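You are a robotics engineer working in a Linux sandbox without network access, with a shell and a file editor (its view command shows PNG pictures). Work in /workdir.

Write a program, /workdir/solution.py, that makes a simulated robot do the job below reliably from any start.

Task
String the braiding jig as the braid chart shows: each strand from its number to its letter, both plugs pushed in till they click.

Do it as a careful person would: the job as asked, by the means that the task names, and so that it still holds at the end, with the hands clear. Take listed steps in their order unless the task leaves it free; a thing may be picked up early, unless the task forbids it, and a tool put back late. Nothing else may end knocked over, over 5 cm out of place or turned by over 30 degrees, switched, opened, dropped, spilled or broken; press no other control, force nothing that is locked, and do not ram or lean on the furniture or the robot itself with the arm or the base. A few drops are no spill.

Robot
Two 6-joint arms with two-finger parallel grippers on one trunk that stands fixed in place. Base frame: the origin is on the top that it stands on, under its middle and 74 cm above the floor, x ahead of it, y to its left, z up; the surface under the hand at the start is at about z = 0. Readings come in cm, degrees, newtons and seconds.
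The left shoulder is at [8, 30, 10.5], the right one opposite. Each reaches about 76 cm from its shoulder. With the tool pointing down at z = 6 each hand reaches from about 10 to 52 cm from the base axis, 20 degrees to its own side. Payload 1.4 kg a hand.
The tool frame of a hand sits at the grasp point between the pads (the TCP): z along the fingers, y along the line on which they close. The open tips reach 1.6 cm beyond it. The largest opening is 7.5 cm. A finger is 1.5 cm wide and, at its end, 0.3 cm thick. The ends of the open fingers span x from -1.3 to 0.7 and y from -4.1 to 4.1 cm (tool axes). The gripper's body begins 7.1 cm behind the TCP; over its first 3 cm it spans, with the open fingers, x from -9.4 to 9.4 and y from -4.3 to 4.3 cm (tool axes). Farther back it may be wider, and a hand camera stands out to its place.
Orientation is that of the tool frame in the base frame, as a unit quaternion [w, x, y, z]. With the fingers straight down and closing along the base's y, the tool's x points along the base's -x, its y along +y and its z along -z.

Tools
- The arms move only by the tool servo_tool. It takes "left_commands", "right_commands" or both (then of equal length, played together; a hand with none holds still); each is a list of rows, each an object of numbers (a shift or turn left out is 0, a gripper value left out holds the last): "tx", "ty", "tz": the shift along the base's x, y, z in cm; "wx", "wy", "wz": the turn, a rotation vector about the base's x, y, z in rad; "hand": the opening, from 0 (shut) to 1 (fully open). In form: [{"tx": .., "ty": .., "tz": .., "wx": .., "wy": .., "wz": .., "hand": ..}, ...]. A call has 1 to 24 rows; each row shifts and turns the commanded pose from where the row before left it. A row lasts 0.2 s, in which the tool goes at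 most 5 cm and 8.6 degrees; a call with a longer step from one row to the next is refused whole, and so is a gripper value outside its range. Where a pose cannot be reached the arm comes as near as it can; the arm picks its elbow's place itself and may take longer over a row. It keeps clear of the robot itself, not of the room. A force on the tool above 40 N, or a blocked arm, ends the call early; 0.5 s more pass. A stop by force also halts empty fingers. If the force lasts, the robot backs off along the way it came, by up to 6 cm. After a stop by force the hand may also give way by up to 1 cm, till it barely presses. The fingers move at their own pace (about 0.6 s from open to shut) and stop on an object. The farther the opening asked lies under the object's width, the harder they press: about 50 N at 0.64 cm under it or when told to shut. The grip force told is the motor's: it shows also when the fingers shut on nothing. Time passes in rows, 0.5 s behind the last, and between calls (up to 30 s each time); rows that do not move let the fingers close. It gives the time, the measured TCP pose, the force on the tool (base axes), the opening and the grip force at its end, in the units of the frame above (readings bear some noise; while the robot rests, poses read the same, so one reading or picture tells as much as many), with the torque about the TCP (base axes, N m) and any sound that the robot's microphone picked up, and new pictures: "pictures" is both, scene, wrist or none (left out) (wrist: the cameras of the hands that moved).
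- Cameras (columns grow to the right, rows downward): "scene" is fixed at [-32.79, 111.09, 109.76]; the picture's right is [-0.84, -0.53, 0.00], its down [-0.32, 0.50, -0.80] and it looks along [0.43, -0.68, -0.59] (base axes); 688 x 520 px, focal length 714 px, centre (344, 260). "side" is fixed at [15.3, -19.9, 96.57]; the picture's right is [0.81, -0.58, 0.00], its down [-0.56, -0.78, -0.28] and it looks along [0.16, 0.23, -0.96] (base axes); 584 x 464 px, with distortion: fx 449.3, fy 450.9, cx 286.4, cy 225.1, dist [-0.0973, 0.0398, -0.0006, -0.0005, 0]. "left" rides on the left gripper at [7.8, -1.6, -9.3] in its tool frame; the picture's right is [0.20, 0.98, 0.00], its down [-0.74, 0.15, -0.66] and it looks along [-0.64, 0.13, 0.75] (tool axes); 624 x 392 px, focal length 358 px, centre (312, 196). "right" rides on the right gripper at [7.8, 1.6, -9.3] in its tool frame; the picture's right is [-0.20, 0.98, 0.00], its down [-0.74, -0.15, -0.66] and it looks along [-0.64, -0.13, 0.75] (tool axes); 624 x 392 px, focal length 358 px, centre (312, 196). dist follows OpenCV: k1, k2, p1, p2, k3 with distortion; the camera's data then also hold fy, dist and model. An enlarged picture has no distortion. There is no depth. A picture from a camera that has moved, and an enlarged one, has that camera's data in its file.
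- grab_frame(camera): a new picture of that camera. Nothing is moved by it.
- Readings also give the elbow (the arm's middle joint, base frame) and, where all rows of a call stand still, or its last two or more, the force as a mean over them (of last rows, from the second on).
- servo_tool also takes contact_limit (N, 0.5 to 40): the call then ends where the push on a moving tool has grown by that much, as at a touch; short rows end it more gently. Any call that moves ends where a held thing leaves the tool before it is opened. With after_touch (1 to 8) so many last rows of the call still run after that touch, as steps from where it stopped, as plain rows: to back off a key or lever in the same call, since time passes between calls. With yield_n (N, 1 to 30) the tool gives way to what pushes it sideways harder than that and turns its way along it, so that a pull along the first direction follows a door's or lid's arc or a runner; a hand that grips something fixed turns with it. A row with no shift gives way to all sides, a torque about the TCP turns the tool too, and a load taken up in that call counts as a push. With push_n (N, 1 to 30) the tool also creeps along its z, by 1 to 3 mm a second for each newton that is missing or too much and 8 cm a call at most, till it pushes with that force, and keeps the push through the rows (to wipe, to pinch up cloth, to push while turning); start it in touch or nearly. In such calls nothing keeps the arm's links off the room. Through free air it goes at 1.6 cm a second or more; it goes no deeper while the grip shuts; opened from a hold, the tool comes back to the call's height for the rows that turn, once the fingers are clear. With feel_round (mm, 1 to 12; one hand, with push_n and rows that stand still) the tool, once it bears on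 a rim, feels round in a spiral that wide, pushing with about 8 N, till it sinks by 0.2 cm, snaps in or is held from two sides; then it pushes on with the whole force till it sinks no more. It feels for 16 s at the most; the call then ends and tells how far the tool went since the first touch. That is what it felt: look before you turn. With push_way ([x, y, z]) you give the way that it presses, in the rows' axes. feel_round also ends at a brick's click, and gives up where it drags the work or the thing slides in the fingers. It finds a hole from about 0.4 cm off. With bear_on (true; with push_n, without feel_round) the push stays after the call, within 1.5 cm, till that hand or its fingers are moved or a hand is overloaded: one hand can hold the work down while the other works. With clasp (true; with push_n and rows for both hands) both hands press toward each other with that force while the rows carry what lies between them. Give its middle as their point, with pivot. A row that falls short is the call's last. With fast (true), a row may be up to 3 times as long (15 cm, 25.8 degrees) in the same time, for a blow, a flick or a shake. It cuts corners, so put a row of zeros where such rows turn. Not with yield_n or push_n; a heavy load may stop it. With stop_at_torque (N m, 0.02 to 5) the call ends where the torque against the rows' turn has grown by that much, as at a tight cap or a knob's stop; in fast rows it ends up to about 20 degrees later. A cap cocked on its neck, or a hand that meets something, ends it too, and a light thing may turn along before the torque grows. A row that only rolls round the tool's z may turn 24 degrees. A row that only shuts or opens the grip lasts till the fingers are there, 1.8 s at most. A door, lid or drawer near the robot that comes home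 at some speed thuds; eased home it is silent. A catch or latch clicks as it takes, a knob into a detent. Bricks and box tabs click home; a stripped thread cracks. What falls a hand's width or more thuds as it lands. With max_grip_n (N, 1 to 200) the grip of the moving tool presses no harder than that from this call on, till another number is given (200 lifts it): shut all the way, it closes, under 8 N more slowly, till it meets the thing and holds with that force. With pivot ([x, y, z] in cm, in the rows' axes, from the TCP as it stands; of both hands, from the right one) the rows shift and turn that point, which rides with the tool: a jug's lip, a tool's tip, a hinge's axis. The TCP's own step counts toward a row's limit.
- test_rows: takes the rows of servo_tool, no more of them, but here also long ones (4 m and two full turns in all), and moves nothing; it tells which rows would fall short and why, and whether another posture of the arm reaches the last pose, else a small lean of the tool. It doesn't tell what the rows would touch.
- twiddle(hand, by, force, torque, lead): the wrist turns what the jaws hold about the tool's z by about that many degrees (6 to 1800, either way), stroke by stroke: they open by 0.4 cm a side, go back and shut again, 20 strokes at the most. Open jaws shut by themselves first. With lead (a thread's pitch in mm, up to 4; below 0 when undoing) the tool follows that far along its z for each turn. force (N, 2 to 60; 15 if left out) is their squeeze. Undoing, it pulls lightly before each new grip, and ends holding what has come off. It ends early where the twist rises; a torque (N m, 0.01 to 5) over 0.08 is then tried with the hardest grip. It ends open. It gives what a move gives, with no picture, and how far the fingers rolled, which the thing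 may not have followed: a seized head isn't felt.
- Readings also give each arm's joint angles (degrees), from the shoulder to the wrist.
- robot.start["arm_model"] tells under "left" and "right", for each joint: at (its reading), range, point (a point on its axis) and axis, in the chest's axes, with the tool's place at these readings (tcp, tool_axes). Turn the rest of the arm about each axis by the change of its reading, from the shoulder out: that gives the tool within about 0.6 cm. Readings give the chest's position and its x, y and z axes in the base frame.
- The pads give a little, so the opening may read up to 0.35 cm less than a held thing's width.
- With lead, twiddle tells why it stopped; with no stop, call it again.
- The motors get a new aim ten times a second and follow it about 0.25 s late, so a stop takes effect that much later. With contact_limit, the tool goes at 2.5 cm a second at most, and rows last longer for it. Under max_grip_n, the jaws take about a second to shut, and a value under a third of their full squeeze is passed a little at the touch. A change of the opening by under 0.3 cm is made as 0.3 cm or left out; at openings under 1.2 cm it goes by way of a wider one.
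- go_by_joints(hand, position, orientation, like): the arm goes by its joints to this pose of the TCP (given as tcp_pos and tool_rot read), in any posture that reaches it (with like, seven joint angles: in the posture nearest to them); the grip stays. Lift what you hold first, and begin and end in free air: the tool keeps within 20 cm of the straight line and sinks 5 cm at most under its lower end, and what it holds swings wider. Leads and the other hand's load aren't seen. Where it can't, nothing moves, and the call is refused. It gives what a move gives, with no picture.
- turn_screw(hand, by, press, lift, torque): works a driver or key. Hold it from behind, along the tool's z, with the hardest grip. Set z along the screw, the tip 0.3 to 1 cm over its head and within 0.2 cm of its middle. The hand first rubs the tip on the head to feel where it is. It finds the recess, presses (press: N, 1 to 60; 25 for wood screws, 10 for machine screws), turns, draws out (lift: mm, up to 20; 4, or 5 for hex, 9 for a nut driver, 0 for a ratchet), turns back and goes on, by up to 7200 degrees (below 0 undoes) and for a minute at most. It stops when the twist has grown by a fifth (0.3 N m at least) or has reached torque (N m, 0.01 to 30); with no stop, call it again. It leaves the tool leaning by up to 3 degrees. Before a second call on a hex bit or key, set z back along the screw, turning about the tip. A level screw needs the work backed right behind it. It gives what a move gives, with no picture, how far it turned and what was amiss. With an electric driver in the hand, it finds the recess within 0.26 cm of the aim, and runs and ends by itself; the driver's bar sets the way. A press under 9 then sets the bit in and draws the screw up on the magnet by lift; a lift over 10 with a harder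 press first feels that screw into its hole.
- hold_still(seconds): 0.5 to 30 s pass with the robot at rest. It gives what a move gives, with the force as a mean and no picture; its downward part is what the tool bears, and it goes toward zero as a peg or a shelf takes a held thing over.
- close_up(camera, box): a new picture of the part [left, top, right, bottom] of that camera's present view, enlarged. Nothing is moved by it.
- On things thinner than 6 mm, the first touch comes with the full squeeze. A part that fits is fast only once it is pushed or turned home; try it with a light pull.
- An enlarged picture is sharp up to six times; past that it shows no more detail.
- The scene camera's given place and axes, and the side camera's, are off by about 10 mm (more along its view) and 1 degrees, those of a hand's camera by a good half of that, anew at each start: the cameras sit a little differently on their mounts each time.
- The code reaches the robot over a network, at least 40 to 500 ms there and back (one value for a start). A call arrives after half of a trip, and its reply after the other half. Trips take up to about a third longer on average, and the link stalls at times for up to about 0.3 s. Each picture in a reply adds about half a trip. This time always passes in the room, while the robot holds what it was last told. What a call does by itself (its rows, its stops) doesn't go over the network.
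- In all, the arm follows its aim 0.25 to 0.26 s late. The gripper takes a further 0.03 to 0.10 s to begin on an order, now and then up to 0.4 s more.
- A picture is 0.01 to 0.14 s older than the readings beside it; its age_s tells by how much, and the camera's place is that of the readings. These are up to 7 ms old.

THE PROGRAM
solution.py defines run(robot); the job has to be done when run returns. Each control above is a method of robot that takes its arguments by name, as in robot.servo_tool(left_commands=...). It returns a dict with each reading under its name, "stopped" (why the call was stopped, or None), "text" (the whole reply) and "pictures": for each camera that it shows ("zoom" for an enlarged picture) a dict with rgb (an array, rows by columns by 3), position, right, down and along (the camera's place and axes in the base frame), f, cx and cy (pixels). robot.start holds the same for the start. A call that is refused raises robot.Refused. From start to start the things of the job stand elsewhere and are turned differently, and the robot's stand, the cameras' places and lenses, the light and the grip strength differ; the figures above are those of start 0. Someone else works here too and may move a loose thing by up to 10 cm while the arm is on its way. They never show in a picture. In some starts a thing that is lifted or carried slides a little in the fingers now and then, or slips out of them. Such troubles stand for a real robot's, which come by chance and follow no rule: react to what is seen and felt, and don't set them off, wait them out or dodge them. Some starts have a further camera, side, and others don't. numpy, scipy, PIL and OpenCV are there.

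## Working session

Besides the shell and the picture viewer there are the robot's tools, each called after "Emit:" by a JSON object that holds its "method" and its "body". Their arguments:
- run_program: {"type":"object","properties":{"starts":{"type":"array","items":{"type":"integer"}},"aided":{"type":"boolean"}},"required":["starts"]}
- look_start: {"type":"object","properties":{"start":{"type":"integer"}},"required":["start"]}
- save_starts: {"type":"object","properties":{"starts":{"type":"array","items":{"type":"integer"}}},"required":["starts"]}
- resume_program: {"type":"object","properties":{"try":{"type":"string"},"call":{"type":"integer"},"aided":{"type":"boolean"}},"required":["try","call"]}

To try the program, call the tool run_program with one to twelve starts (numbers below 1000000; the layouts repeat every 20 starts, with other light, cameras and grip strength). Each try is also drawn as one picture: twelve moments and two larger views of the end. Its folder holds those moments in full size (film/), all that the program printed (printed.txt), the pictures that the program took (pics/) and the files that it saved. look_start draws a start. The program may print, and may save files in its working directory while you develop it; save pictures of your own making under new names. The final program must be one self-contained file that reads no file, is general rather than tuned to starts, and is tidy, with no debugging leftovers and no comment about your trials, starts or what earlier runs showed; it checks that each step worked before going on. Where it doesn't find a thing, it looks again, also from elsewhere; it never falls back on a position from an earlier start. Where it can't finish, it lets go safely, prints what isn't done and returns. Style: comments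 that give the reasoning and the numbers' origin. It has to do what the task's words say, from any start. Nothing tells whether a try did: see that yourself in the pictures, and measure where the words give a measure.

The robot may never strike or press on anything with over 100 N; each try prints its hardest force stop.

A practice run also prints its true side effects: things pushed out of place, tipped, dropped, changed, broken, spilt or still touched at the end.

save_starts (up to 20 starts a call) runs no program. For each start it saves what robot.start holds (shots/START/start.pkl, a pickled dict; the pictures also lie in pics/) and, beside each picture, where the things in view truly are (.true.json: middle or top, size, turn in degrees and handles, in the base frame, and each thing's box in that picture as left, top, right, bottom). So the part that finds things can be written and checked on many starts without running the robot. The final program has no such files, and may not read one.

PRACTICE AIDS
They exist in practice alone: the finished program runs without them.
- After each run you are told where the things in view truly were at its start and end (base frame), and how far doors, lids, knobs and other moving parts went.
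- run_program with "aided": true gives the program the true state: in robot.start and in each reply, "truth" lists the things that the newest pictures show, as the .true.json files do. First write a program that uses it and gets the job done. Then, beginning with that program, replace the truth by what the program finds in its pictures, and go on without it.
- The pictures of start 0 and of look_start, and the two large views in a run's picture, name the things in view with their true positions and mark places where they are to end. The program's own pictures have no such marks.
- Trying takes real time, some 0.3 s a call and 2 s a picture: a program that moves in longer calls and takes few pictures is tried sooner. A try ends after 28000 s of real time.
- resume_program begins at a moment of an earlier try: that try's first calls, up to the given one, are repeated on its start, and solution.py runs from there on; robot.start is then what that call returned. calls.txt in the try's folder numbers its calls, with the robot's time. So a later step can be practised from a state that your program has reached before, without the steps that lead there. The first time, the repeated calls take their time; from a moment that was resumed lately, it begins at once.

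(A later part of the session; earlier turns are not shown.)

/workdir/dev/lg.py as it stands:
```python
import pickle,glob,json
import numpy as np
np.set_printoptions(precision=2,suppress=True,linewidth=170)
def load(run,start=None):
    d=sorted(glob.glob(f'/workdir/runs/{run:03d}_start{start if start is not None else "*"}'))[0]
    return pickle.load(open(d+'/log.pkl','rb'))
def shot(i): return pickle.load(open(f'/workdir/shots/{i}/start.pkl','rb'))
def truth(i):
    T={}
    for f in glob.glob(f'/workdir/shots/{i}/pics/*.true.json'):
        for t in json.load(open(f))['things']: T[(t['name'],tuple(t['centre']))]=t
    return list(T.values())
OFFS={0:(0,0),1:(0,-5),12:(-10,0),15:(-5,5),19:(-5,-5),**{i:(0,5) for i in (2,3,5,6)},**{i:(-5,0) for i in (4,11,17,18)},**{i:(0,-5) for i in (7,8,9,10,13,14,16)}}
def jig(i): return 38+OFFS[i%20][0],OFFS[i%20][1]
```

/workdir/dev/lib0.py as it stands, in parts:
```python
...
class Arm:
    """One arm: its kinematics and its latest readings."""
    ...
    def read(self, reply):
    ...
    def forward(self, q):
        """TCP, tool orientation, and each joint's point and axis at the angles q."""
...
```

```bash
cd /workdir/dev; sed -n 112,133p p4_body.py; grep -n -A22 "def attempt" p5_job.py; grep -n -A5 "def release" p5_job.py; python - <<'E'
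from dbg import *
import glob
out=[]
for d in sorted(glob.glob('/workdir/runs/02[1-9]_start*')+glob.glob('/workdir/runs/032_start*')):
    try: L=pickle.load(open(d+'/log.pkl','rb'))
    except Exception: continue
    for name in ('left','right'):
        a=Arm(L[0][3],name); best=(99,)
        for i,e in enumerate(L):
            if e[1]=='servo_tool' and name+'_commands' in e[2]:
                a.read(e[3]); best=min(best,(round((a.forward(a.q)[2][3:,1]*a.side).min(),1),d.split('/')[-1],name,i,np.round(a.p).tolist()))
        out.append(best)
for o in sorted(out)[:8]: print(o)
E
```

```text
                self.swing(arm, *self.over(arm, p, R), step=options.get("step", 3.0))
        self.swing(arm, p, R, **options)

    def reaches(self, arm, poses):
        """The robot's own word (it knows its body best) on whether a hand can go there once the other is parked."""
        def rows_to(arm, poses):
            path = arm.joint_path(*[arm.solve(*self.over(arm, *pose))[0] for pose in ((arm.p, arm.R), poses[0])])
            rows = rows_through([(arm.p, arm.R), *map(path, np.linspace(0, 1, 5)), *poses])
            return [{**step, "hand": 1.0} for step in rows]   # open, the hand is at its widest

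        other = self.other(arm)
        first, then = rows_to(other, [other.mirrored(*PARKED)]), rows_to(arm, poses)
        text = self.robot.test_rows(**{other.name + "_commands": first + [row()] * len(then),
                                       arm.name + "_commands": [row()] * len(first) + then})["text"]
        note("test", text[:110])  #DBG
        return "short" not in text

    def park(self, arm):
        p, R = arm.mirrored(*PARKED)
        if np.linalg.norm(arm.p - p) > 2:
            self.rise(arm)
            self.swing(arm, p, R, hand=1.0)
606:    def attempt(self, step, *arguments):
607-        """Do a step. After a setback: lay down what is still held, open the fingers and get them clear."""
608-        mishaps = (Setback, self.robot.Refused, ValueError)   # the last is a fit that has no solution
609-        try:
610-            return step(*arguments)
611-        except mishaps as why:
612-            note("SETBACK", repr(why))  #DBG
613-            self.trouble = why
614-        with suppress(*mishaps):
615-            if self.holding:
616-                self.lift()
617-                self.lay_down()
618-        for arm in self.arms:
619-            with suppress(*mishaps):
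620-                if arm.width < NARROW:
621-                    self.release(arm)
622-                self.rise(arm)
623-        self.holding = None
624-        return None
625-
626-    def prepare(self):
627-        """Find the jig and the strands and read the chart. Returns the order of the strands."""
628-        pictures = [(arm, self.pictures[arm]) for arm in self.look_around()]
492:    def release(self, arm):
493-        self.servo({arm: [row(hand=(NARROW + 0.4) / OPENING)]})
494-        self.holding = None
495-        self.rise(arm)
496-
497-    # ---- plugging in
(np.float64(-21.1), '022_start34', 'left', 237, [12.0, -20.0, 9.0])
(np.float64(-20.8), '028_start74', 'left', 230, [12.0, -20.0, 9.0])
(np.float64(-20.4), '024_start31', 'right', 206, [12.0, 16.0, 3.0])
(np.float64(-20.4), '029_start91', 'right', 164, [12.0, 16.0, 2.0])
(np.float64(-20.3), '022_start31', 'right', 208, [12.0, 16.0, 2.0])
(np.float64(-20.0), '024_start52', 'left', 475, [13.0, -19.0, 8.0])
(np.float64(-19.1), '032_start4216', 'left', 102, [19.0, -19.0, 12.0])
(np.float64(-17.3), '024_start32', 'right', 39, [8.0, 13.0, 5.0])
```

```bash
cd /workdir/dev; ls; md5sum final.py final_v031.py ../solution.py; wc -l p*.py; cat mk.sh mkfinal.sh
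```

```text
base0.py
cover.py
cover2.py
cover3.py
dbg.py
e1.py
e10.py
e11.py
e12.py
e13.py
e14.py
e15.py
e16.py
e17.py
e18.py
e19.py
e2.py
e3.py
e4.py
e5.py
e6.py
e7.py
e8.py
e9.py
ed.py
final.py
final_v031.py
held.pkl
hover.pkl
kin.py
lg.py
lib0.py
lib_prev.py
mk.sh
mk_held.py
mk_hover.py
mk_rail.py
mkfinal.sh
mklib.sh
mont.py
n.sh
old
p1_geom.py
p2_arm.py
p3_vision.py
p4_body.py
p4_body.v031
p5_job.py
p5_job.v028
p5_job.v031
pv.py
rail.pkl
rp.py
st.py
t_ba.py
t_c.py
t_cam.py
t_chart.py
t_chart2.py
t_chart3.py
t_clear.py
t_clear2.py
t_col.py
t_cov.py
t_f.py
t_fing.py
t_fit.py
t_force.py
t_held.py
t_hover.py
t_k.py
t_lay.py
t_lean.py
t_lean2.py
t_look.py
t_marks.py
t_or.py
t_or2.py
t_places.py
t_places2.py
t_plan.py
t_r.py
t_rail2.py
t_rail3.py
t_rail4.py
t_reach.py
t_sight.py
t_sv.py
t_tail.py
t_tips.py
t_trouble.py
t_wall.py
t_wind.py
t_x.py
x_bot.py
x_dev.py
x_fault.py
x_model.py
91f4bdc3b863876c2d8772e01ffe69db  final.py
91f4bdc3b863876c2d8772e01ffe69db  final_v031.py
7f4b721d854abad1f6d281e3cf080dcd  ../solution.py
   88 p1_geom.py
  137 p2_arm.py
  439 p3_vision.py
  133 p4_body.py
  672 p5_job.py
   10 pv.py
 1479 total
cd /workdir/dev; cat p1_geom.py p2_arm.py p3_vision.py p4_body.py p5_job.py > lib0.py; cat lib0.py x_dev.py > ../solution.py; python -m pyflakes ../solution.py 2>/dev/null
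cd /workdir/dev; sh mk.sh; grep -v '#DBG' lib0.py | python -c "
import sys,re
s=sys.stdin.read(); s=re.sub(r'\n{4,}','\n\n\n',s); sys.stdout.write(s.rstrip()+'\n')" > final.py; python -m pyflakes final.py; python -m pycodestyle --max-line-length=120 final.py 2>/dev/null | head
```

```bash
cd /workdir/dev; cat p4_body.py
```

```text
# ---------------------------------------------------------------- moving and looking

class Setback(Exception):
    """A step did not work. The job then lets go, looks afresh and tries again."""


TRAVEL_Z = 12.5   # the fingertips then pass 6 cm over the rails
CLEAR_X = 21.0    # from here on the hand can turn freely: 15 cm before the arms' bases
OPENING = 7.5
PARKED = (27, 30, 14, 0, 10, 0)   # out of the other hand's way, with the hand's long side along the wall


class Body:
    """The robot's two arms and their cameras."""

    def __init__(self, robot):
        self.robot = robot
        self.arms = [Arm(robot.start, "left"), Arm(robot.start, "right")]
        self.shifts = {arm: [] for arm in self.arms}   # measurements of each camera's true place
        self.pictures, self.taken_at = {}, {}
        self.keep_pictures(robot.start)

    def other(self, arm):
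        return self.arms[arm is self.arms[0]]

    def keep_pictures(self, reply):
        for arm in self.arms:
            if arm.name in reply.get("pictures", {}):
                self.pictures[arm], self.taken_at[arm] = reply["pictures"][arm.name], (arm.p, arm.R)
                shift = camera_shift(View(self.pictures[arm]), arm) if arm.width > 7 else None
                if shift is not None:
                    self.shifts[arm].append(shift)

    def view(self, arm, picture=None):
        """The hand's latest picture (or the one given), with the camera put in its true place."""
        view = View(picture or self.pictures[arm])
        if self.shifts[arm]:
            view.pos += view.R @ np.median(self.shifts[arm], axis=0)
        return view

    def enlarged(self, arm, point, half):
        """An enlarged picture of `half` cm either side of a point (tool frame)."""
        view, (p, R) = self.view(arm), self.taken_at[arm]
        size = np.array(view.rgb.shape[1::-1])
        reach = min(half * view.f / np.linalg.norm(p + R @ point - view.pos) / size[0], 0.5) * size
        middle = np.clip(view.project(p + R @ point), reach, size - reach)
        box = [int(edge) for edge in np.r_[middle - reach, middle + reach]]
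        return self.view(arm, self.robot.close_up(camera=arm.name, box=box)["pictures"]["zoom"])

    def servo(self, rows, look=False, **options):
        """Play rows ({arm: list}), 24 to a call."""
        count = len(next(iter(rows.values())))
        for first in range(0, count, 24):
            pictures = {"pictures": "wrist"} if look and first + 24 >= count else {}
            reply = self.robot.servo_tool(**{arm.name + "_commands": r[first:first + 24] for arm, r in rows.items()},
                                          **options, **pictures)
            for arm in self.arms:
                arm.read(reply)
            self.keep_pictures(reply)
            if reply["stopped"] or "out of reach" in reply["text"]:   # the command is set back to the tool
                for arm in rows:
                    arm.lead = np.zeros(6)
                break
        return reply

    def follow(self, paths, step=3.0, hand=None, look=False):
        """Go along paths ({arm: path}) through free air, `step` cm a row."""
        count = max(rows_needed(path, step) for path in paths.values())
        grip = {} if hand is None else {"hand": hand}
        rows = {arm: [{**arm.take_up(path), **grip}, *rows_along(path, count), row()] for arm, path in paths.items()}
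        reply = self.servo(rows, look)
        for arm, path in paths.items():
            note("  ", arm.name[0], "to", path(1.0)[0], "err", arm.p - path(1.0)[0], np.degrees(rotvec(arm.R @ path(1.0)[1].T)), level=2)  #DBG
            if reply["stopped"] or np.linalg.norm(arm.p - path(1.0)[0]) > 3:
                raise Setback(f"the {arm.name} hand did not get there: {reply['stopped'] or 'out of reach'}")

    def line(self, arm, p, R, **options):
        self.follow({arm: arm.line(p, R)}, **options)

    def swing(self, arm, p, R, **options):
        self.follow({arm: arm.swing(p, R)}, **options)

    def lower(self, arm, p, R, **grip):
        """Down to a pose in steps of about 2 mm, or till the fingertips touch."""
        path = arm.line(p, R)
        steps = int(np.clip(np.linalg.norm(p - arm.p) / 0.25, 2, 23))
        self.servo({arm: [{**arm.take_up(path), **grip}, *rows_along(path, steps)]}, contact_limit=6)

    @staticmethod
    def over(arm, p, R):
        """The pose for travel over a place."""
        p = np.maximum(p, [CLEAR_X, -np.inf, TRAVEL_Z])
        return p, arm.leaning(p, R)

    def rise(self, arm, drift=np.zeros(3)):
        """Up to the height for travel: the first part along the fingers, which may stand round something."""
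        if arm.p[2] < TRAVEL_Z - 4:
            p = arm.p - 3.5 * arm.R[:, 2]
            self.line(arm, p, arm.leaning(p, arm.R), step=1.2)
        p, R = self.over(arm, arm.p, arm.R)
        if np.linalg.norm(p - arm.p) > 2:
            self.line(arm, p + drift, R, step=2.0)

    def travel(self, arm, p, R, **options):
        """To a pose over the table; to one close to the robot's body from the front."""
        self.park(self.other(arm))
        if np.linalg.norm(p - arm.p) > 6 or np.linalg.norm(rotvec(R @ arm.R.T)) > 0.6:
            self.rise(arm)
            if p[0] < CLEAR_X - 2:
                self.swing(arm, *self.over(arm, p, R), step=options.get("step", 3.0))
        self.swing(arm, p, R, **options)

    def reaches(self, arm, poses):
        """The robot's own word (it knows its body best) on whether a hand can go there once the other is parked."""
        def rows_to(arm, poses):
            path = arm.joint_path(*[arm.solve(*self.over(arm, *pose))[0] for pose in ((arm.p, arm.R), poses[0])])
            rows = rows_through([(arm.p, arm.R), *map(path, np.linspace(0, 1, 5)), *poses])
            return [{**step, "hand": 1.0} for step in rows]   # open, the hand is at its widest

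        other = self.other(arm)
        first, then = rows_to(other, [other.mirrored(*PARKED)]), rows_to(arm, poses)
        text = self.robot.test_rows(**{other.name + "_commands": first + [row()] * len(then),
                                       arm.name + "_commands": [row()] * len(first) + then})["text"]
        note("test", text[:110])  #DBG
        return "short" not in text

    def park(self, arm):
        p, R = arm.mirrored(*PARKED)
        if np.linalg.norm(arm.p - p) > 2:
            self.rise(arm)
            self.swing(arm, p, R, hand=1.0)
```

```bash
cd /workdir/dev; cp final_v031.py ../solution.py; sed -n 1,340p p5_job.py
```

```text
# ---------------------------------------------------------------- the job

# The jig and the strands (cm), measured in pictures.
RAIL_GAP = 22.6            # between the rails' inner faces
RAIL = (8.5, 14.2, 4.8)    # a rail's far corner, from the table under the jig's middle
BOARD = (9.2, 14.4, 1.3)   # the same of the board
CHART_FOOT = 16.5          # behind the jig's middle
CARDS = ((-23, 25), (40, 84))   # the chart and the bead leaflet lean in one plane: their spans in y
WALLS = (35.0, -51.0)      # the table stands in a corner: x and y from the jig's middle
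FREE_GROUND = 37.0         # to either side of it; the beads lie from 42 on
TETHER = 25.0              # from a socket to the face of the strand's other plug; the cord is taut at 27.5

GRIP_BACK = 1.55    # the fingers hold a plug this far behind its face, so they stay 0.8 cm off the rail
GRIP_DEPTH = 0.95   # the TCP over a plug's axis when the fingertips touch what it lies on
PLUG_WIDTHS, CORD_WIDTHS = (0.9, 1.4), (0.12, 0.45)   # a gripped plug reads 1.17, a cord 0.3
NARROW = 2.2        # an opening that passes round a plug but keeps clear of its neighbours
PUSHES = (6, 12, 16, 19, 22)        # N. The detent takes about 16; from 25 on the plug slides in the fingers.
MAST = np.array([1.5, -2.0, 0.0])   # the camera mast on the trunk, at the height of a hanging plug

# Poses (x, y, z, view, pitch, roll; left arm) from which a hand's camera sees its half of the table.
SURVEY = [(24, 28, 13, 90, 0, -10), (26, 21, 16, -25, 20, 0), (22, 20, 13, -45, -10, 0), (30, 18, 15, -95, 10, 20),
          (27, 19, 14, -122, 27, 9), (31, 22, 13, -125, -10, 0), (27, 28, 13, -134, -9, -4)]
# The same from the table under the jig's middle: on the ground before the jig, on the board, on the own rail.
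FRONT_VIEW = (-14, 12, 14, -90, 0, 0)
BOARD_VIEW = (-2, 6, 14, -90, 0, 18)
RAIL_VIEW = (-2, 11, 12.5, -90, -8, 15)

# A place to grip a strand, as the pose of a plug lying there. slack: how far the real plug is from
# it (0: this is the plug, else its cord). beside: the other strands that lie in the fingers' way.
Hold = namedtuple("Hold", "plug slack beside")
Sighting = namedtuple("Sighting", "plug distance holds")
Load = namedtuple("Load", "colour grasp taken_from")


def hand_points():
    """Points on both fingers at the narrow opening, and on the gripper's body (tool frame).

    As one hand's camera shows the other hand, a finger is a wedge: straight on the camera's side,
    flaring by 48 degrees on the other, and 0.28 cm thicker with each cm from its tip.
    """
    up, across, outer, side = np.meshgrid(np.arange(0, 8.7, 0.35), np.linspace(0, 1, 14), (0, 1), (-1, 1))
    x = 0.7 + 0.05 * up - across * (1.4 + 1.15 * up)
    fingers = np.stack([x, side * (NARROW / 2 + outer * (0.3 + 0.28 * up)), 1.6 - up], -1).reshape(-1, 3)
    body = itertools.product(np.linspace(-10, 10, 9), (-5, 0, 5), (-7.1, -10.1))   # as given, and 0.6 cm more
    return np.vstack([fingers, list(body)])


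HAND = hand_points()


class Grasp(namedtuple("Grasp", "arm upright pitch roll slack")):
    """A way to grip. Upright: the pin points to the camera's side, as plugging in needs it."""

    PLUG_LEANS = ((0, 0), (0, 10), (0, -10), (0, 18), (0, -18), (-12, 0), (-12, 10), (-12, -10), (15, 0), (30, 0))
    CORD_LEANS = ((0, 0), (-12, 0), (15, 0))   # no roll: both fingertips have to be on the ground

    @property
    def kind(self):
        return self.arm, self.upright, not self.slack

    def pose(self, plug, height=0.0):
        way = plug.axis if self.upright else -plug.axis
        dip = np.clip(np.degrees(np.arcsin(-way[2])), -10, 10)   # a plug may lie with one end on the board
        R = tool(azimuth(-way), self.pitch + dip, self.roll)
        return plug.at(-GRIP_BACK) - (GRIP_DEPTH + height) * R[:, 2], R

    def viewpoint(self, plug):
        """Over the place and so far back that the camera has both it and the whole plug in the picture."""
        p, R = self.pose(plug, 8)
        p = p + (2 + self.slack * self.upright) * R[:, 0]
        return p, self.arm.leaning(p, R)


class Job(Body):
    def __init__(self, robot):
        super().__init__(robot)
        self.rails = {}        # arm: the rail on its side, as its own camera places it
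        self.chart = {}        # colour: {arm: socket}
        self.seated = set()    # (colour, arm)
        self.seen = {}         # colour: sightings of its loose plugs
        self.tried = []        # (colour, place, grasp): what came to nothing is not simply repeated
        self.holding = None    # a Load, while a strand is in the fingers
        self.trouble = None    # the latest setback

    # ---- finding the jig and reading the chart

    def middle(self):
        """The table under the jig's middle."""
        return np.mean([rail.origin - [0, rail.side * RAIL_GAP / 2, 0] for rail in self.rails.values()], 0) * [1, 1, 0]

    def look_around(self):
        """Both hands look over their halves of the table, pose by pose."""
        for arm in self.arms:
            self.rise(arm)
            if abs(arm.p[1]) < 16:
                self.park(arm)
        for pose in SURVEY:
            self.follow({arm: arm.swing(*arm.mirrored(*pose)) for arm in self.arms}, hand=1.0, look=True)
            yield from self.arms

    def look_from(self, arm, pose, origin):
        self.park(self.other(arm))
        self.rise(arm)
        p, R = arm.mirrored(*pose)
        p = np.maximum(p + origin, [CLEAR_X - 5, -np.inf, 0])
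        self.swing(arm, p, arm.leaning(p, R), hand=1.0, look=True)
        return self.view(arm)

    def spot_rail(self, arm, view, middle, slack):
        rail = find_rail(view, Rail(arm.side, middle + [0, arm.side * RAIL_GAP / 2, SOCKET_Z]), slack)
        if rail is not None:
            self.rails[arm] = rail
        return rail is not None

    def find_jig(self, views):
        ahead = np.array([34.0, 0.0, 0.0])   # amid the ground that both hands reach
        self.rails = {}
        for arm in self.arms:
            any(self.spot_rail(arm, view, ahead, 8) for owner, view in views if owner is arm)
        for shift, arm in itertools.product(([0, 0, 0], [4, 5, 0], [4, -5, 0], [-5, 4, 0], [-5, -4, 0]), self.arms):
            if not self.rails:
                self.spot_rail(arm, self.look_from(arm, RAIL_VIEW, ahead + shift), ahead + shift, 6)
        if not self.rails:
            raise Setback("the jig was not found")
        for arm in self.arms:
            self.measure_rail(arm)

    def measure_rail(self, arm):
        """A hand looks at its rail from the posture in which it plugs in, so that its errors cancel."""
        middle = self.middle()
        if not any(self.spot_rail(arm, self.look_from(arm, RAIL_VIEW, middle + shift), middle, 4)
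                   for shift in ([0, 0, 0], [0, 3 * arm.side, 0], [-3, 0, 0], [3, -2 * arm.side, 0])):
            raise Setback(f"the rail on the {arm.name} was not found")
        note("rail", arm.name, self.rails[arm].origin)  #DBG

    def read_chart(self):
        middle = self.middle()
        # Seen from 30 degrees to one side, the chart's lines show between the open fingers.
        for (view, pitch), arm in itertools.product(((-30, 43), (-30, 50), (-22, 43), (-30, 36)), self.arms[::-1]):
            places = read_chart(self.look_from(arm, (-6, 15, 24, view, pitch, 0), middle), middle + CHART_CENTRE)
            note("chart", places)  #DBG
            if places:
                self.chart = {colour: dict(zip(self.arms, places[colour])) for colour in COLOURS}
                return
        raise Setback("the chart could not be read")

    # ---- finding the strands

    def socket(self, colour, arm):
        return self.rails[arm].socket(self.chart[colour][arm])

    def plugged_by(self, colour):
        return [arm for arm in self.arms if (colour, arm) in self.seated]

    def floor(self, view):
        """A function from pixels to the points where a plug's axis would lie there, on the table or the board."""
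        middle = self.middle()

        def points_at(pixels):
            points, raised = view.on_plane(pixels, PLUG_RADIUS), view.on_plane(pixels, PLUG_RADIUS + BOARD[2])
            on_board = np.all(np.abs(raised - middle)[:, :2] < BOARD[:2], axis=1)
            points[on_board] = raised[on_board]
            # Not on the chart's coloured lines, nor among the beads, nor so far off that a degree is a cm.
            sight, normal = points - view.pos, np.cross([0, 1, 0], CHART_UP)
            share = (middle + [CHART_FOOT, 0, 0] - view.pos) @ normal / (sight @ normal)   # of the way, at the chart
            on_chart = (share > 0) & (share < 0.95) & (np.abs(view.pos[1] + share * sight[:, 1] - middle[1]) < 19)
            aside = np.abs(points[:, 1] - middle[1]) > FREE_GROUND + 4
            points[on_chart | aside | (np.linalg.norm(sight, axis=1) > 42)] = np.nan
            return points

        return points_at

    def sightings(self, view, colour):
        """The loose plugs of a colour that a picture shows, each with the places to grip it or its cord."""
        def is_seated(plug, arm):
            off_sight = np.cross(self.socket(colour, arm) - view.pos, unit(plug.face - view.pos))
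            return np.linalg.norm(off_sight) < 6 and plug.axis @ self.rails[arm].inward > 0.5

        def hold(plug, slack):
            return Hold(plug, slack, colours_beside(view, plug) - {colour})

        found, floor = [], self.floor(view)
        for plug in find_plugs(view, colour, floor):
            if any(is_seated(plug, arm) for arm in self.plugged_by(colour)):
                continue
            points = strand_pixels(view, colour, floor)[1]
            holds, cord = [hold(plug, 0)], (plug.at(-GRIP_BACK - 2.5), plug.axis)
            for slack in (4, 5.5, 7, 8.5, 10):   # follow the cord from the plug's rear
                cord = cord and cord_at(points, cord[0] - 1.5 * cord[1], cord[1])
                if cord:
                    holds.append(hold(Plug(cord[0] + GRIP_BACK * cord[1], cord[1]), slack))
            found.append(Sighting(plug, np.linalg.norm(plug.face - view.pos), holds))
        return found

    def distinct(self, colour):
        """The nearest sighting of each loose plug."""
        kept = []
        for seen in sorted(self.seen[colour], key=lambda seen: seen.distance):
            if all(np.linalg.norm(seen.plug.at(-1.5) - nearer.plug.at(-1.5)) > 6 for nearer in kept):
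                kept.append(seen)
        return kept[:2 - len(self.plugged_by(colour))]

    def search(self, colour):
        """Pictures in which a strand may show, the likeliest first."""
        arms = sorted(self.arms, key=lambda arm: (colour, arm) in self.seated)
        near = [FRONT_VIEW, BOARD_VIEW]
        farther = [RAIL_VIEW, (-2, 20, 13, -20, 10, 0), (2, 0, 13, -30, 15, 0), (-20, 4, 14, -120, 10, 0)]
        first, last = (near, farther) if self.plugged_by(colour) else ([], near + farther)
        for pose, arm in itertools.product(first, arms):
            yield self.look_from(arm, pose, self.middle())
        for arm in self.look_around():
            yield self.view(arm)
        for pose, arm in itertools.product(last, arms):
            yield self.look_from(arm, pose, self.middle())

    # ---- choosing a grip

    def clearance(self, grasp, plug):
        """How far the hand stays from the jig, the seated plugs and the cards (cm; below 0 they meet)."""
        def from_box(points, low, high):
            return np.maximum(low - points, points - high).max(1).min()

        p, R = grasp.pose(plug)
        middle = self.middle()
        points = HAND @ R.T + p - middle
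        folded = np.column_stack([np.abs(points[:, :2]), points[:, 2]])
        sheared = points - np.outer(points[:, 2], [CHART_UP[0] / CHART_UP[2], 0, 0])   # the cards then stand upright
        gaps = [from_box(folded, [-RAIL[0], RAIL_GAP / 2, -99], RAIL),
                *(from_box(sheared, [CHART_FOOT, right, -99], [99, left, 99]) for right, left in CARDS)]
        if np.any(np.abs(plug.at(-GRIP_BACK) - middle)[:2] > BOARD[:2]):
            # The board is so low that a fingertip which just meets its edge slides down it.
            gaps.append(from_box(folded, [-99] * 3, BOARD) + 0.8)
        for colour, arm in self.seated:
            centre = self.socket(colour, arm) - 1.5 * self.rails[arm].inward - middle
            gaps.append(from_box(points, centre - [PLUG_RADIUS, 1.5, 99], centre + [PLUG_RADIUS, 1.5, PLUG_RADIUS]))
        return min(gaps)

    def plugs_in_at_once(self, colour, grasp):
        # Leant towards the pin, the fingers would meet the rail before the plug is home.
        return grasp.upright and not grasp.slack and grasp.pitch <= 0 and (colour, grasp.arm) not in self.seated

    def cost(self, colour, grasp, hold):
        """About 25 for an easy grip; 100 more if the strand then has to be laid down again first."""
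        place, gap = hold.plug.face, self.clearance(grasp, hold.plug)
        before = [tried for what, where, tried in self.tried if what == colour and np.linalg.norm(where - place) < 3]
        alike = [tried for tried in before if tried.kind == grasp.kind]
        return (np.linalg.norm(place - grasp.arm.points[0]) / 2 + abs(grasp.pitch) / 2 + abs(grasp.roll) / 2
                + (2 * self.chart[colour][grasp.arm] if self.plugs_in_at_once(colour, grasp) else 100)
                + (20 + 2 * grasp.slack if grasp.slack else 0)
                + 150 * max(0.6 - gap, 0) + 10 * max(1.5 - gap, 0) + 200 * bool(hold.beside)
                + 50 * len(alike) + 30 * before.count(grasp))

    def feasible(self, grasp, plug):
        """Whether the arm gets there with its joints inside their limits and clear of the walls and of itself."""
        arm, poses = grasp.arm, [grasp.viewpoint(plug), grasp.pose(plug, 3.5), grasp.pose(plug)]
        for q, margin in (arm.solve(*pose) for pose in poses):
            joints = arm.forward(q)[2] - self.middle()   # the links are up to 6.5 cm thick round their joints
            joints[2] += 4 * unit(joints[2] - joints[3])   # and the forearm's housing juts out behind the elbow
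            if margin < 3 or joints[:, 0].max() > WALLS[0] - 8 or joints[:, 1].min() < WALLS[1] + 8:
                return False
        nearer = 1.5 * unit((arm.points[0] - plug.face) * [1, 1, 0])   # than seen, or than commanded
        return self.reaches(arm, poses + [(p + nearer, R) for p, R in poses[::-1]])

    def places_before_jig(self, colour, grasp):
        """Places for the free plug of a strand that is seated at one end: at its cord's length, pointing away."""
        other = self.plugged_by(colour)[0]
        anchor = self.socket(colour, other) * [1, 1, 0]
        for turn, aim in itertools.product((0, 25, -25, 50, -50, 80, -80), ((-17, -5), (-15, -8), (-17, 0))):
            way = unit(self.middle() + [aim[0], aim[1] * other.side, 0] - anchor)
            yield Plug(anchor + (TETHER - grasp.slack) * way + PLUG_RADIUS * UP, heading(azimuth(way) + turn))

    def places_before_arm(self, colour, grasp):
        """Places for a loose strand: straight out from the arm's base, from 18 cm (clear of the arm) to 45 cm."""
        base = grasp.arm.points[0] * [1, 1, 0] + PLUG_RADIUS * UP
        others = [hold.plug.face for other in COLOURS if other != colour
                  for seen in self.distinct(other) for hold in seen.holds]

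        def room(bearing):
            return min([6.0, *(np.linalg.norm(base + 19.5 * heading(bearing) - point) for point in others)])

        for way in map(heading, sorted(range(-18, 19, 3), key=lambda bearing: abs(bearing) / 20 - room(bearing))):
            if abs((base + 45 * way - self.middle())[1]) < FREE_GROUND:
                yield (Plug(base + (18 + grasp.slack) * way, -way) if grasp.upright
                       else Plug(base + (45 - grasp.slack) * way, way))

    def place_for(self, colour, grasp):
        """Where a strand held in that way can be laid so that a plug can then be taken upright, or None."""
        places = (self.places_before_jig if self.plugged_by(colour) else self.places_before_arm)(colour, grasp)
        return next((plug for plug in places if self.clearance(grasp, plug) > 1 and self.feasible(grasp, plug)), None)

    def best_grip(self, colour, limit, bonus):
        """The cheapest feasible (grasp, hold) under a limit of cost, or None."""
        choices = [(Grasp(arm, upright, pitch, roll, hold.slack), hold)
                   for seen in self.distinct(colour) for hold in seen.holds
                   for pitch, roll in (Grasp.CORD_LEANS if hold.slack else Grasp.PLUG_LEANS)
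                   for arm, upright in itertools.product(self.arms, (True, False))]
        costs = [self.cost(colour, *choice) - bonus(*choice) for choice in choices]
        for cost, (grasp, hold) in sorted(zip(costs, choices), key=lambda pair: pair[0]):
            if (cost < limit and self.clearance(grasp, hold.plug) > -0.4 and self.feasible(grasp, hold.plug)
                    and (self.plugs_in_at_once(colour, grasp) or self.place_for(colour, grasp))):
                note("==", colour, round(cost), grasp.arm.name, *grasp[1:], hold.plug.face - self.middle(), round(azimuth(hold.plug.axis)), round(self.clearance(grasp, hold.plug), 1), hold.beside or "")  #DBG
                return grasp, hold
        return None

    def choose(self, colour, bonus=lambda grasp, hold: 0):
        """Where to grip a strand, and how. A roundabout way is taken only once all of its loose ends are seen."""
        for view in itertools.chain([None], self.search(colour)):
            if view is not None:
                self.seen[colour] += self.sightings(view, colour)
            whole = len(self.distinct(colour)) + len(self.plugged_by(colour)) >= 2
            choice = self.best_grip(colour, np.inf if whole else 120, bonus)
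            if choice:
                return choice
        choice = self.best_grip(colour, np.inf, bonus)
        if choice is None:
            self.seen[colour] = []
            raise Setback(f"the {colour} strand was not found within reach")
        return choice

    def approach(self, colour):
        """Bring a hand over the best grip, and look from there, till the choice stands."""
        def at_hand(grasp, hold):
            if grasp.arm is not arm or not any(hold is other for seen in fresh for other in seen.holds):
                return False
            p, R = grasp.viewpoint(hold.plug)
            return np.linalg.norm(p - arm.p) < 7 and np.linalg.norm(rotvec(R @ arm.R.T)) < 0.45

        grasp, hold = self.choose(colour)
        # Each look places a strand a little differently, the two hands' by up to 3 cm. So that the choice
        # does not go to and fro, a grip at hand counts for more with each look, and one given up for less.
        for looks in range(5):
            arm, before = grasp.arm, (colour, hold.plug.face, grasp)
            self.travel(arm, *grasp.viewpoint(hold.plug), hand=1.0, look=True)
            fresh = self.sightings(self.view(arm), colour)
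            note("look", [(seen.plug.face - hold.plug.at(hold.slack), round(azimuth(seen.plug.axis) - azimuth(hold.plug.axis))) for seen in fresh])  #DBG
            if any(np.linalg.norm(seen.plug.face - hold.plug.at(hold.slack)) < 7 for seen in fresh):
                self.seen[colour] = fresh + [seen for seen in self.seen[colour]   # only the other end is kept
                                             if np.linalg.norm(seen.plug.face - hold.plug.face) > 14]
```

```bash
cd /workdir/dev; sed -n 340,680p p5_job.py
```

```text
                                             if np.linalg.norm(seen.plug.face - hold.plug.face) > 14]
            else:   # the strand has been moved, so nothing known of it holds
                note("NB gone", colour)  #DBG
                self.seen[colour] = fresh
                self.tried.append(before)
            grasp, hold = self.choose(colour, lambda *choice: 30 * looks * at_hand(*choice))
            if at_hand(grasp, hold):
                return grasp, hold.plug
            if grasp.kind != before[2].kind:
                self.tried.append(before)
        raise Setback(f"the {colour} plug is never where it was seen")

    # ---- gripping, carrying and laying down

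    def hover(self, grasp, plug, height, **options):
        """Over a place. The fingers stand wide so as to hide little, as far as that keeps them 1 cm off the jig."""
        room = self.clearance(grasp, plug.moved(np.eye(3), height * UP)) - 1
        opening = NARROW + np.clip(2 * room, 0, height / 2)
        self.line(grasp.arm, *grasp.pose(plug, height), step=1.5, hand=opening / OPENING, **options)

    def close_in_on_plug(self, colour, grasp, plug):
        arm, lying = grasp.arm, plug.at(-1.5)[2]
        for height in (3.2, 1.8):
            self.hover(grasp, plug, height)
            view = self.enlarged(arm, arm.in_hand(plug).at(-1), 5)
            plug, share = fit_plug(view, colour, centred(view, colour, plug), loose=0.7)
            note("hover", height, round(share, 2), arm.in_hand(plug).face, arm.in_hand(plug).axis, plug.face)  #DBG
            if share < SEEN:
                raise Setback(f"the {colour} plug is no longer under the hand")
            # A plug with a side hidden seems thinner and so farther off; the arm's own error is under 1 cm.
            sight, rise = plug.at(-1.5) - view.pos, plug.at(-1.5)[2] - lying
            plug = Plug(plug.face - sight / sight[2] * (rise - np.clip(rise, -1, 1)), plug.axis)
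        return plug

    def close_in_on_cord(self, colour, grasp, plug):
        for height in (5.5, 3.5, 1.8):   # the way from the viewpoint slants, so it ends higher than the rails
            view = self.view(grasp.arm)
            cord = cord_at(strand_pixels(view, colour, self.floor(view))[1], plug.at(-GRIP_BACK), plug.axis)
            note("cord", cord)  #DBG
            if cord is None:
                raise Setback(f"the {colour} cord is no longer under the hand")
            plug = Plug(cord[0] + GRIP_BACK * cord[1], cord[1])
            self.hover(grasp, plug, height, look=height > 2)
        return plug

    def grip(self, colour, grasp, plug):
        """Close in, looking again at each height, and grip. Returns the plug's pose in the hand."""
        arm = grasp.arm
        self.tried.append((colour, plug.face, grasp))
        self.seen[colour] = []
        plug = (self.close_in_on_cord if grasp.slack else self.close_in_on_plug)(colour, grasp, plug)
        # The thin cord is caught only with the fingertips on the ground, so there the touch ends the way.
        # The joints' friction can pass for a touch: hence a second go where the hand is still high.
        for _ in range(2):
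            self.lower(arm, *grasp.pose(plug, -1.0 if grasp.slack else -0.2), hand=NARROW / OPENING)
            held = arm.in_hand(plug)
            note("touch", held.face, held.axis, held.at(-GRIP_BACK), arm.force)  #DBG
            if held.at(-GRIP_BACK)[2] < (0.3 if grasp.slack else 1.25):
                break
        if held.at(-GRIP_BACK)[2] > 2.1:   # the fingertips end 1.6 cm beyond the TCP, and the estimate is good to 0.5
            raise Setback(f"something is in the fingers' way to the {colour} strand")
        self.servo({arm: [row(hand=0.0)]})
        note("width", arm.width)  #DBG
        least, most = CORD_WIDTHS if grasp.slack else PLUG_WIDTHS
        if not least < arm.width < most:
            raise Setback(f"the fingers did not close on the {colour} strand alone")
        held = Plug(held.face * [1, 0, 1], held.axis * [1, 0, 1])
        if self.plugs_in_at_once(colour, grasp):
            held = self.measure_held(colour, arm, held)
        self.holding = Load(colour, grasp, plug)
        for seen in itertools.chain(*self.seen.values()):
            for hold in seen.holds:
                hold.beside.discard(colour)
        self.lift()
        return held

    def measure_held(self, colour, arm, held):
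        """The plug's pose in the hand, from an enlarged picture of its front: it may have slid."""
        plug, share = fit_plug(self.enlarged(arm, held.face, 2.4), colour, arm.in_room(held), loose=0.7, length=0.8)
        held = arm.in_hand(plug)
        jut = held.face[0] / held.axis[0]   # of the face, from the fingers' middle
        note("held", round(share, 2), held.face, held.axis, round(jut, 2), round(held.at(-jut)[2], 2))  #DBG
        # It has to lie between the fingers, about square to them, and jut out beyond their 0.7 cm.
        between = abs(held.face[1]) < 0.4 and held.at(-jut)[2] < 1.6
        if not (share >= SEEN and between and -0.25 < held.axis[2] < 0.5 and 1.0 < jut < 2.6):
            raise Setback(f"the {colour} plug sits badly in the fingers")
        return held

    def check_grip(self):
        colour, grasp, _ = self.holding
        if grasp.arm.width < CORD_WIDTHS[0]:
            self.holding = None
            raise Setback(f"the {colour} strand slipped out of the fingers")
        if grasp.arm.width < PLUG_WIDTHS[0] and not grasp.slack:
            self.holding = self.holding._replace(grasp=grasp._replace(slack=3))
            raise Setback(f"the {colour} plug slid out of the fingers, which now hold its cord")

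    def lift(self):
        """Rise with a strand; if its other end is seated, a little towards that, so that the cord stays slack."""
        colour, arm = self.holding.colour, self.holding.grasp.arm
        anchors = [self.socket(colour, other) for other in self.plugged_by(colour)]
        self.rise(arm, drift=3 * unit((anchors[0] - arm.p) * [1, 1, 0]) - 2 * UP if anchors else np.zeros(3))
        self.check_grip()

    def carry(self, arm, path, **options):
        self.follow({arm: path}, **options)
        self.check_grip()

    def hoist(self, arm, bearing, radius, height=29):
        """Hold a strand that far from the arm's base; at 29 cm all of it is off the table."""
        p = arm.points[0] * [1, 1, 0] + radius * heading(bearing) + height * UP
        self.carry(arm, arm.swing(p, arm.leaning(p, tool(bearing))), step=2.0)

    def hoist_here(self, arm):
        outward = (arm.p - arm.points[0])[:2]
        self.hoist(arm, azimuth(outward), np.clip(np.linalg.norm(outward), 20, 30))

    def lay_tail(self, colour, arm, held):
        """Lift the whole strand and set its free end down before the jig, where the other hand can take it."""
        self.hoist_here(arm)
        # The stiff cord hangs its free plug 9 cm beyond the hand and 23 cm below it. Landed a little too
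        # far from the socket, the plug is then drawn straight, and stops short of the board.
        socket = self.socket(colour, arm) * [1, 1, 0]
        for angle in range(158 - 8 * self.chart[colour][arm], 90, -4):
            way = heading(-arm.side * angle)
            if np.linalg.norm(socket + 28 * way - MAST) > 9:
                break
        level = tool(-arm.side * min(angle, 142), np.degrees(np.arcsin(-held.axis[2])))
        p = socket + 19 * way + 31 * UP
        self.carry(arm, arm.swing(p, arm.leaning(p, level)), step=1.5)
        p = p - 11 * UP
        self.carry(arm, arm.line(p, arm.leaning(p, level)), step=1.5)

    def lay_down(self):
        """Lay the held strand on free ground, or else back where it lay."""
        colour, grasp, taken_from = self.holding
        arm, loose, plug = grasp.arm, not self.plugged_by(colour), self.place_for(colour, grasp) or taken_from
        note("NB lay", colour, plug.face - self.middle(), round(azimuth(plug.axis)))  #DBG
        if loose:   # the free end lands first and the strand is drawn out from it
            self.hoist_here(arm)
            for height in (29, 20):
                self.hoist(arm, azimuth(plug.face - arm.points[0]), 36 if grasp.upright else 24, height)
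        p, R = grasp.pose(plug, 7)
        self.carry(arm, arm.swing(p, arm.leaning(p, R)), step=1.5)
        self.carry(arm, arm.line(*grasp.pose(plug, 2)), step=1.0)
        self.lower(arm, *grasp.pose(plug, -0.5))
        self.release(arm)
        near = Plug(plug.at(grasp.slack), plug.axis)
        if loose and not grasp.upright:
            near = Plug(near.at(-27), -near.axis)
        self.seen[colour] = [Sighting(near, 30.0, [Hold(near, 0, set())])]

    def release(self, arm):
        self.servo({arm: [row(hand=(NARROW + 0.4) / OPENING)]})
        self.holding = None
        self.rise(arm)

    # ---- plugging in

    def aimed(self, colour, arm, held, roll):
        """The pose that puts the pin's tip at the mouth of its socket, along the socket's axis."""
        inward = self.rails[arm].inward
        R = tool(azimuth(-inward), np.degrees(np.arcsin(-held.axis[2])), arm.side * roll)
        R = rot(np.cross(R @ held.axis, inward)) @ R
        return self.socket(colour, arm) - R @ held.at(PIN_LENGTH), R

    def roll_for(self, colour, arm, held):
        """The hand leans back, off the chart, and as much more as its wrist needs to reach and to push."""
        for roll in (15, 20, 25, 30):
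            p, R = self.aimed(colour, arm, held, roll)
            q = arm.solve(p, R)[0]
            pushing = q + wind_up(arm.jacobian(q, R @ held.face), PUSHES[-1] * self.rails[arm].inward)
            if min(arm.margin(pushing), arm.solve(p + 4.5 * UP, R)[1]) > 5:
                break
        return roll

    def track_rail(self, arm, slack):
        rail = find_rail(self.view(arm), self.rails[arm], slack)
        note("rail", None if rail is None else (DEBUG["marks"], rail.origin, np.degrees(rotvec(rail.R))))  #DBG
        self.rails[arm] = rail or self.rails[arm]
        return rail is not None

    def press(self, arm, held, travel, forces):
        """Move the plug by `travel` cm along its socket, with each of the forces in turn. True at its click.

        The joints are soft springs: a plain shift of the command would tilt the hand by a degree for
        each newton and jam the pin. So each joint is wound up by just its share of the force.
        """
        way, start, R = self.rails[arm].inward, arm.in_room(held), arm.R
        J = arm.jacobian(arm.q, start.face - arm.p)
        advance = np.linalg.solve(J, np.r_[travel * way, 0, 0, 0])
        command, rest = arm.q + arm.lead, arm.q + advance + JOINT_LAG * np.sign(advance)
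        for force in forces:
            rest = rest + np.linalg.solve(J, np.r_[0, 0, 0, rotvec(R @ arm.R.T)])   # undo any tilt, about the plug
            aim = np.clip(rest + wind_up(J, force * way), *(arm.limits + [0.03, -0.03]).T)
            reply = self.servo({arm: rows_along(arm.joint_path(command, aim), 5) + [row()] * 2})
            command, clicked = aim, "snap" in reply.get("heard", "")
            note("  push", force, arm.in_room(held).face - start.face, np.degrees(rotvec(arm.R @ R.T)), reply.get(arm.name + "_mean force"), reply.get("heard"))  #DBG
            if reply["stopped"] or "out of reach" in reply["text"]:   # the robot has unwound the command itself
                return clicked
            if clicked or travel < 0 and (arm.in_room(held).face - start.face) @ way < 0.8 * travel:
                break
        reply = self.servo({arm: rows_along(arm.joint_path(command, arm.q), 6)})   # unwind, or the hand would spring
        arm.lead = np.zeros(6)
        return clicked or "snap" in reply.get("heard", "")

    def plug_in(self, colour, arm, held):
        def go(gap, offset, **options):
            p, R = self.aimed(colour, arm, held, roll)
            self.carry(arm, arm.line(p - gap * self.rails[arm].inward + offset, R), **options)

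        def overview(gap):
            """From over the rail, and nearer its middle, the camera sees most of the marks."""
            go(gap, [-1 - SOCKET_X[self.chart[colour][arm]] / 2, 0, 4.5], step=1.5, look=True)
            return self.track_rail(arm, 1.8)

        roll, tracked = self.roll_for(colour, arm, held), False
        # A socket catches a pin from 0.4 cm off. Heights are the least sure, so later tries vary them.
        for height in (0, 0, 0.25, -0.25):
            if not tracked:
                any(overview(gap) for gap in (-1.6, -2.5, -0.5))
                go(2.0, [0, 0, 2.5], step=1.0)
            go(1.8, [0, 0, height], step=0.7)
            held = self.measure_held(colour, arm, held)
            go(0.8, [0, 0, height], step=0.4, look=True)
            tracked = self.track_rail(arm, 1.2)
            go(0.1, [0, 0, height], step=0.3)
            note(" gap", 0.1, self.rails[arm].R.T @ (arm.in_room(held).at(PIN_LENGTH) - self.socket(colour, arm)))  #DBG
            if self.press(arm, held, 1.0, PUSHES):
                self.seated.add((colour, arm))
                self.release(arm)
                return
            self.press(arm, held, -2.0, (-1, -4, -8))
            go(2.4, [0, 0, 0], step=0.7)
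        self.lift()
        self.lay_down()
        self.measure_rail(arm)   # afresh, in case the rail is not where it was thought to be
        raise Setback(f"the {colour} plug did not click")

    def inspect(self, arm):
        """Look along a rail; a plug that does not show in its socket from any side counts as loose again."""
        missing = {colour for colour in COLOURS if (colour, arm) in self.seated}
        for shift in ([0, 0, 0], [-3, -2 * arm.side, 0], [3, -2 * arm.side, 0]):
            if missing:
                view = self.look_from(arm, RAIL_VIEW, self.middle() + shift)
                self.track_rail(arm, 1.8)
                for colour in missing:  #DBG
                    plug, share = fit_plug(view, colour, Plug(self.socket(colour, arm), self.rails[arm].inward), loose=0.3, slant=0.1)  #DBG
                    note("inspect", colour, round(share, 2), self.rails[arm].R.T @ (plug.face - self.socket(colour, arm)), round(coverage(view, colour, Plug(self.socket(colour, arm), self.rails[arm].inward), 0.5)[0].max(), 2))  #DBG
                plugs = {colour: Plug(self.socket(colour, arm), self.rails[arm].inward) for colour in missing}
                missing = {colour for colour in missing if coverage(view, colour, plugs[colour], 0.5)[0].max() < 0.45}
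        self.seated -= {(colour, arm) for colour in missing}

    # ---- the whole

    def advance(self, colour):
        """Take a loose plug of a strand and plug it in, or else lay the strand where that can be done."""
        grasp, plug = self.approach(colour)
        held = self.grip(colour, grasp, plug)
        if not self.plugs_in_at_once(colour, grasp):
            self.lay_down()
            return
        if not self.plugged_by(colour):
            self.lay_tail(colour, grasp.arm, held)
        self.plug_in(colour, grasp.arm, held)

    def attempt(self, step, *arguments):
        """Do a step. After a setback: lay down what is still held, open the fingers and get them clear."""
        mishaps = (Setback, self.robot.Refused, ValueError)   # the last is a fit that has no solution
        try:
            return step(*arguments)
        except mishaps as why:
            note("SETBACK", repr(why))  #DBG
            self.trouble = why
        with suppress(*mishaps):
            if self.holding:
                self.lift()
                self.lay_down()
        for arm in self.arms:
            with suppress(*mishaps):
                if arm.width < NARROW:
                    self.release(arm)
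                self.rise(arm)
        self.holding = None
        return None

    def prepare(self):
        """Find the jig and the strands and read the chart. Returns the order of the strands."""
        pictures = [(arm, self.pictures[arm]) for arm in self.look_around()]
        views = [(arm, self.view(arm, picture)) for arm, picture in pictures]
        self.find_jig(views)
        self.read_chart()
        self.seen = {colour: [seen for _, view in views for seen in self.sightings(view, colour)] for colour in COLOURS}
        # From a near socket a free end only just clears the opposite rail, and it slides into that rail's
        # corner if other cords lift it. So those strands come first, but each after any that lies on it.
        pairs, order = crossings([view for _, view in views]), []
        for colour in sorted(COLOURS, key=lambda colour: -min(self.chart[colour].values())):
            order += [upper for upper, lower in pairs if lower == colour] + [colour]
        return list(dict.fromkeys(order))

    def string(self, order, turns):
        while True:
            # A strand takes two or three turns. After every four it waits for the others, which may be in its way.
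            left = [colour for colour in order if len(self.plugged_by(colour)) < 2 and turns[colour] < 16]
            if not left:
                return
            colour = min(left, key=lambda colour: turns[colour] // 4)
            turns[colour] += 1
            self.attempt(self.advance, colour)

    def run(self):
        order = self.attempt(self.prepare) or self.attempt(self.prepare) or []
        note("order", order)  #DBG
        turns = dict.fromkeys(order, 0)
        for _ in range(3):
            self.string(order, turns)
            count = len(self.seated)
            for arm in self.arms:
                self.attempt(self.inspect, arm)
            if len(self.seated) == count:
                break
        for arm in self.arms:
            self.attempt(self.park, arm)
        missing = [f"{colour} at its {end}" for colour in COLOURS for arm, end in zip(self.arms, ("number", "letter"))
                   if (colour, arm) not in self.seated]
        print(f"Not plugged in: {', '.join(missing)}. Last trouble: {self.trouble}." if missing
              else "All eight plugs have clicked into the sockets that the chart shows.")
        print("seated", len(self.seated), turns)  #DBG


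def run(robot):
    robot = Logged(robot)  #DBG
    Job(robot).run()
```

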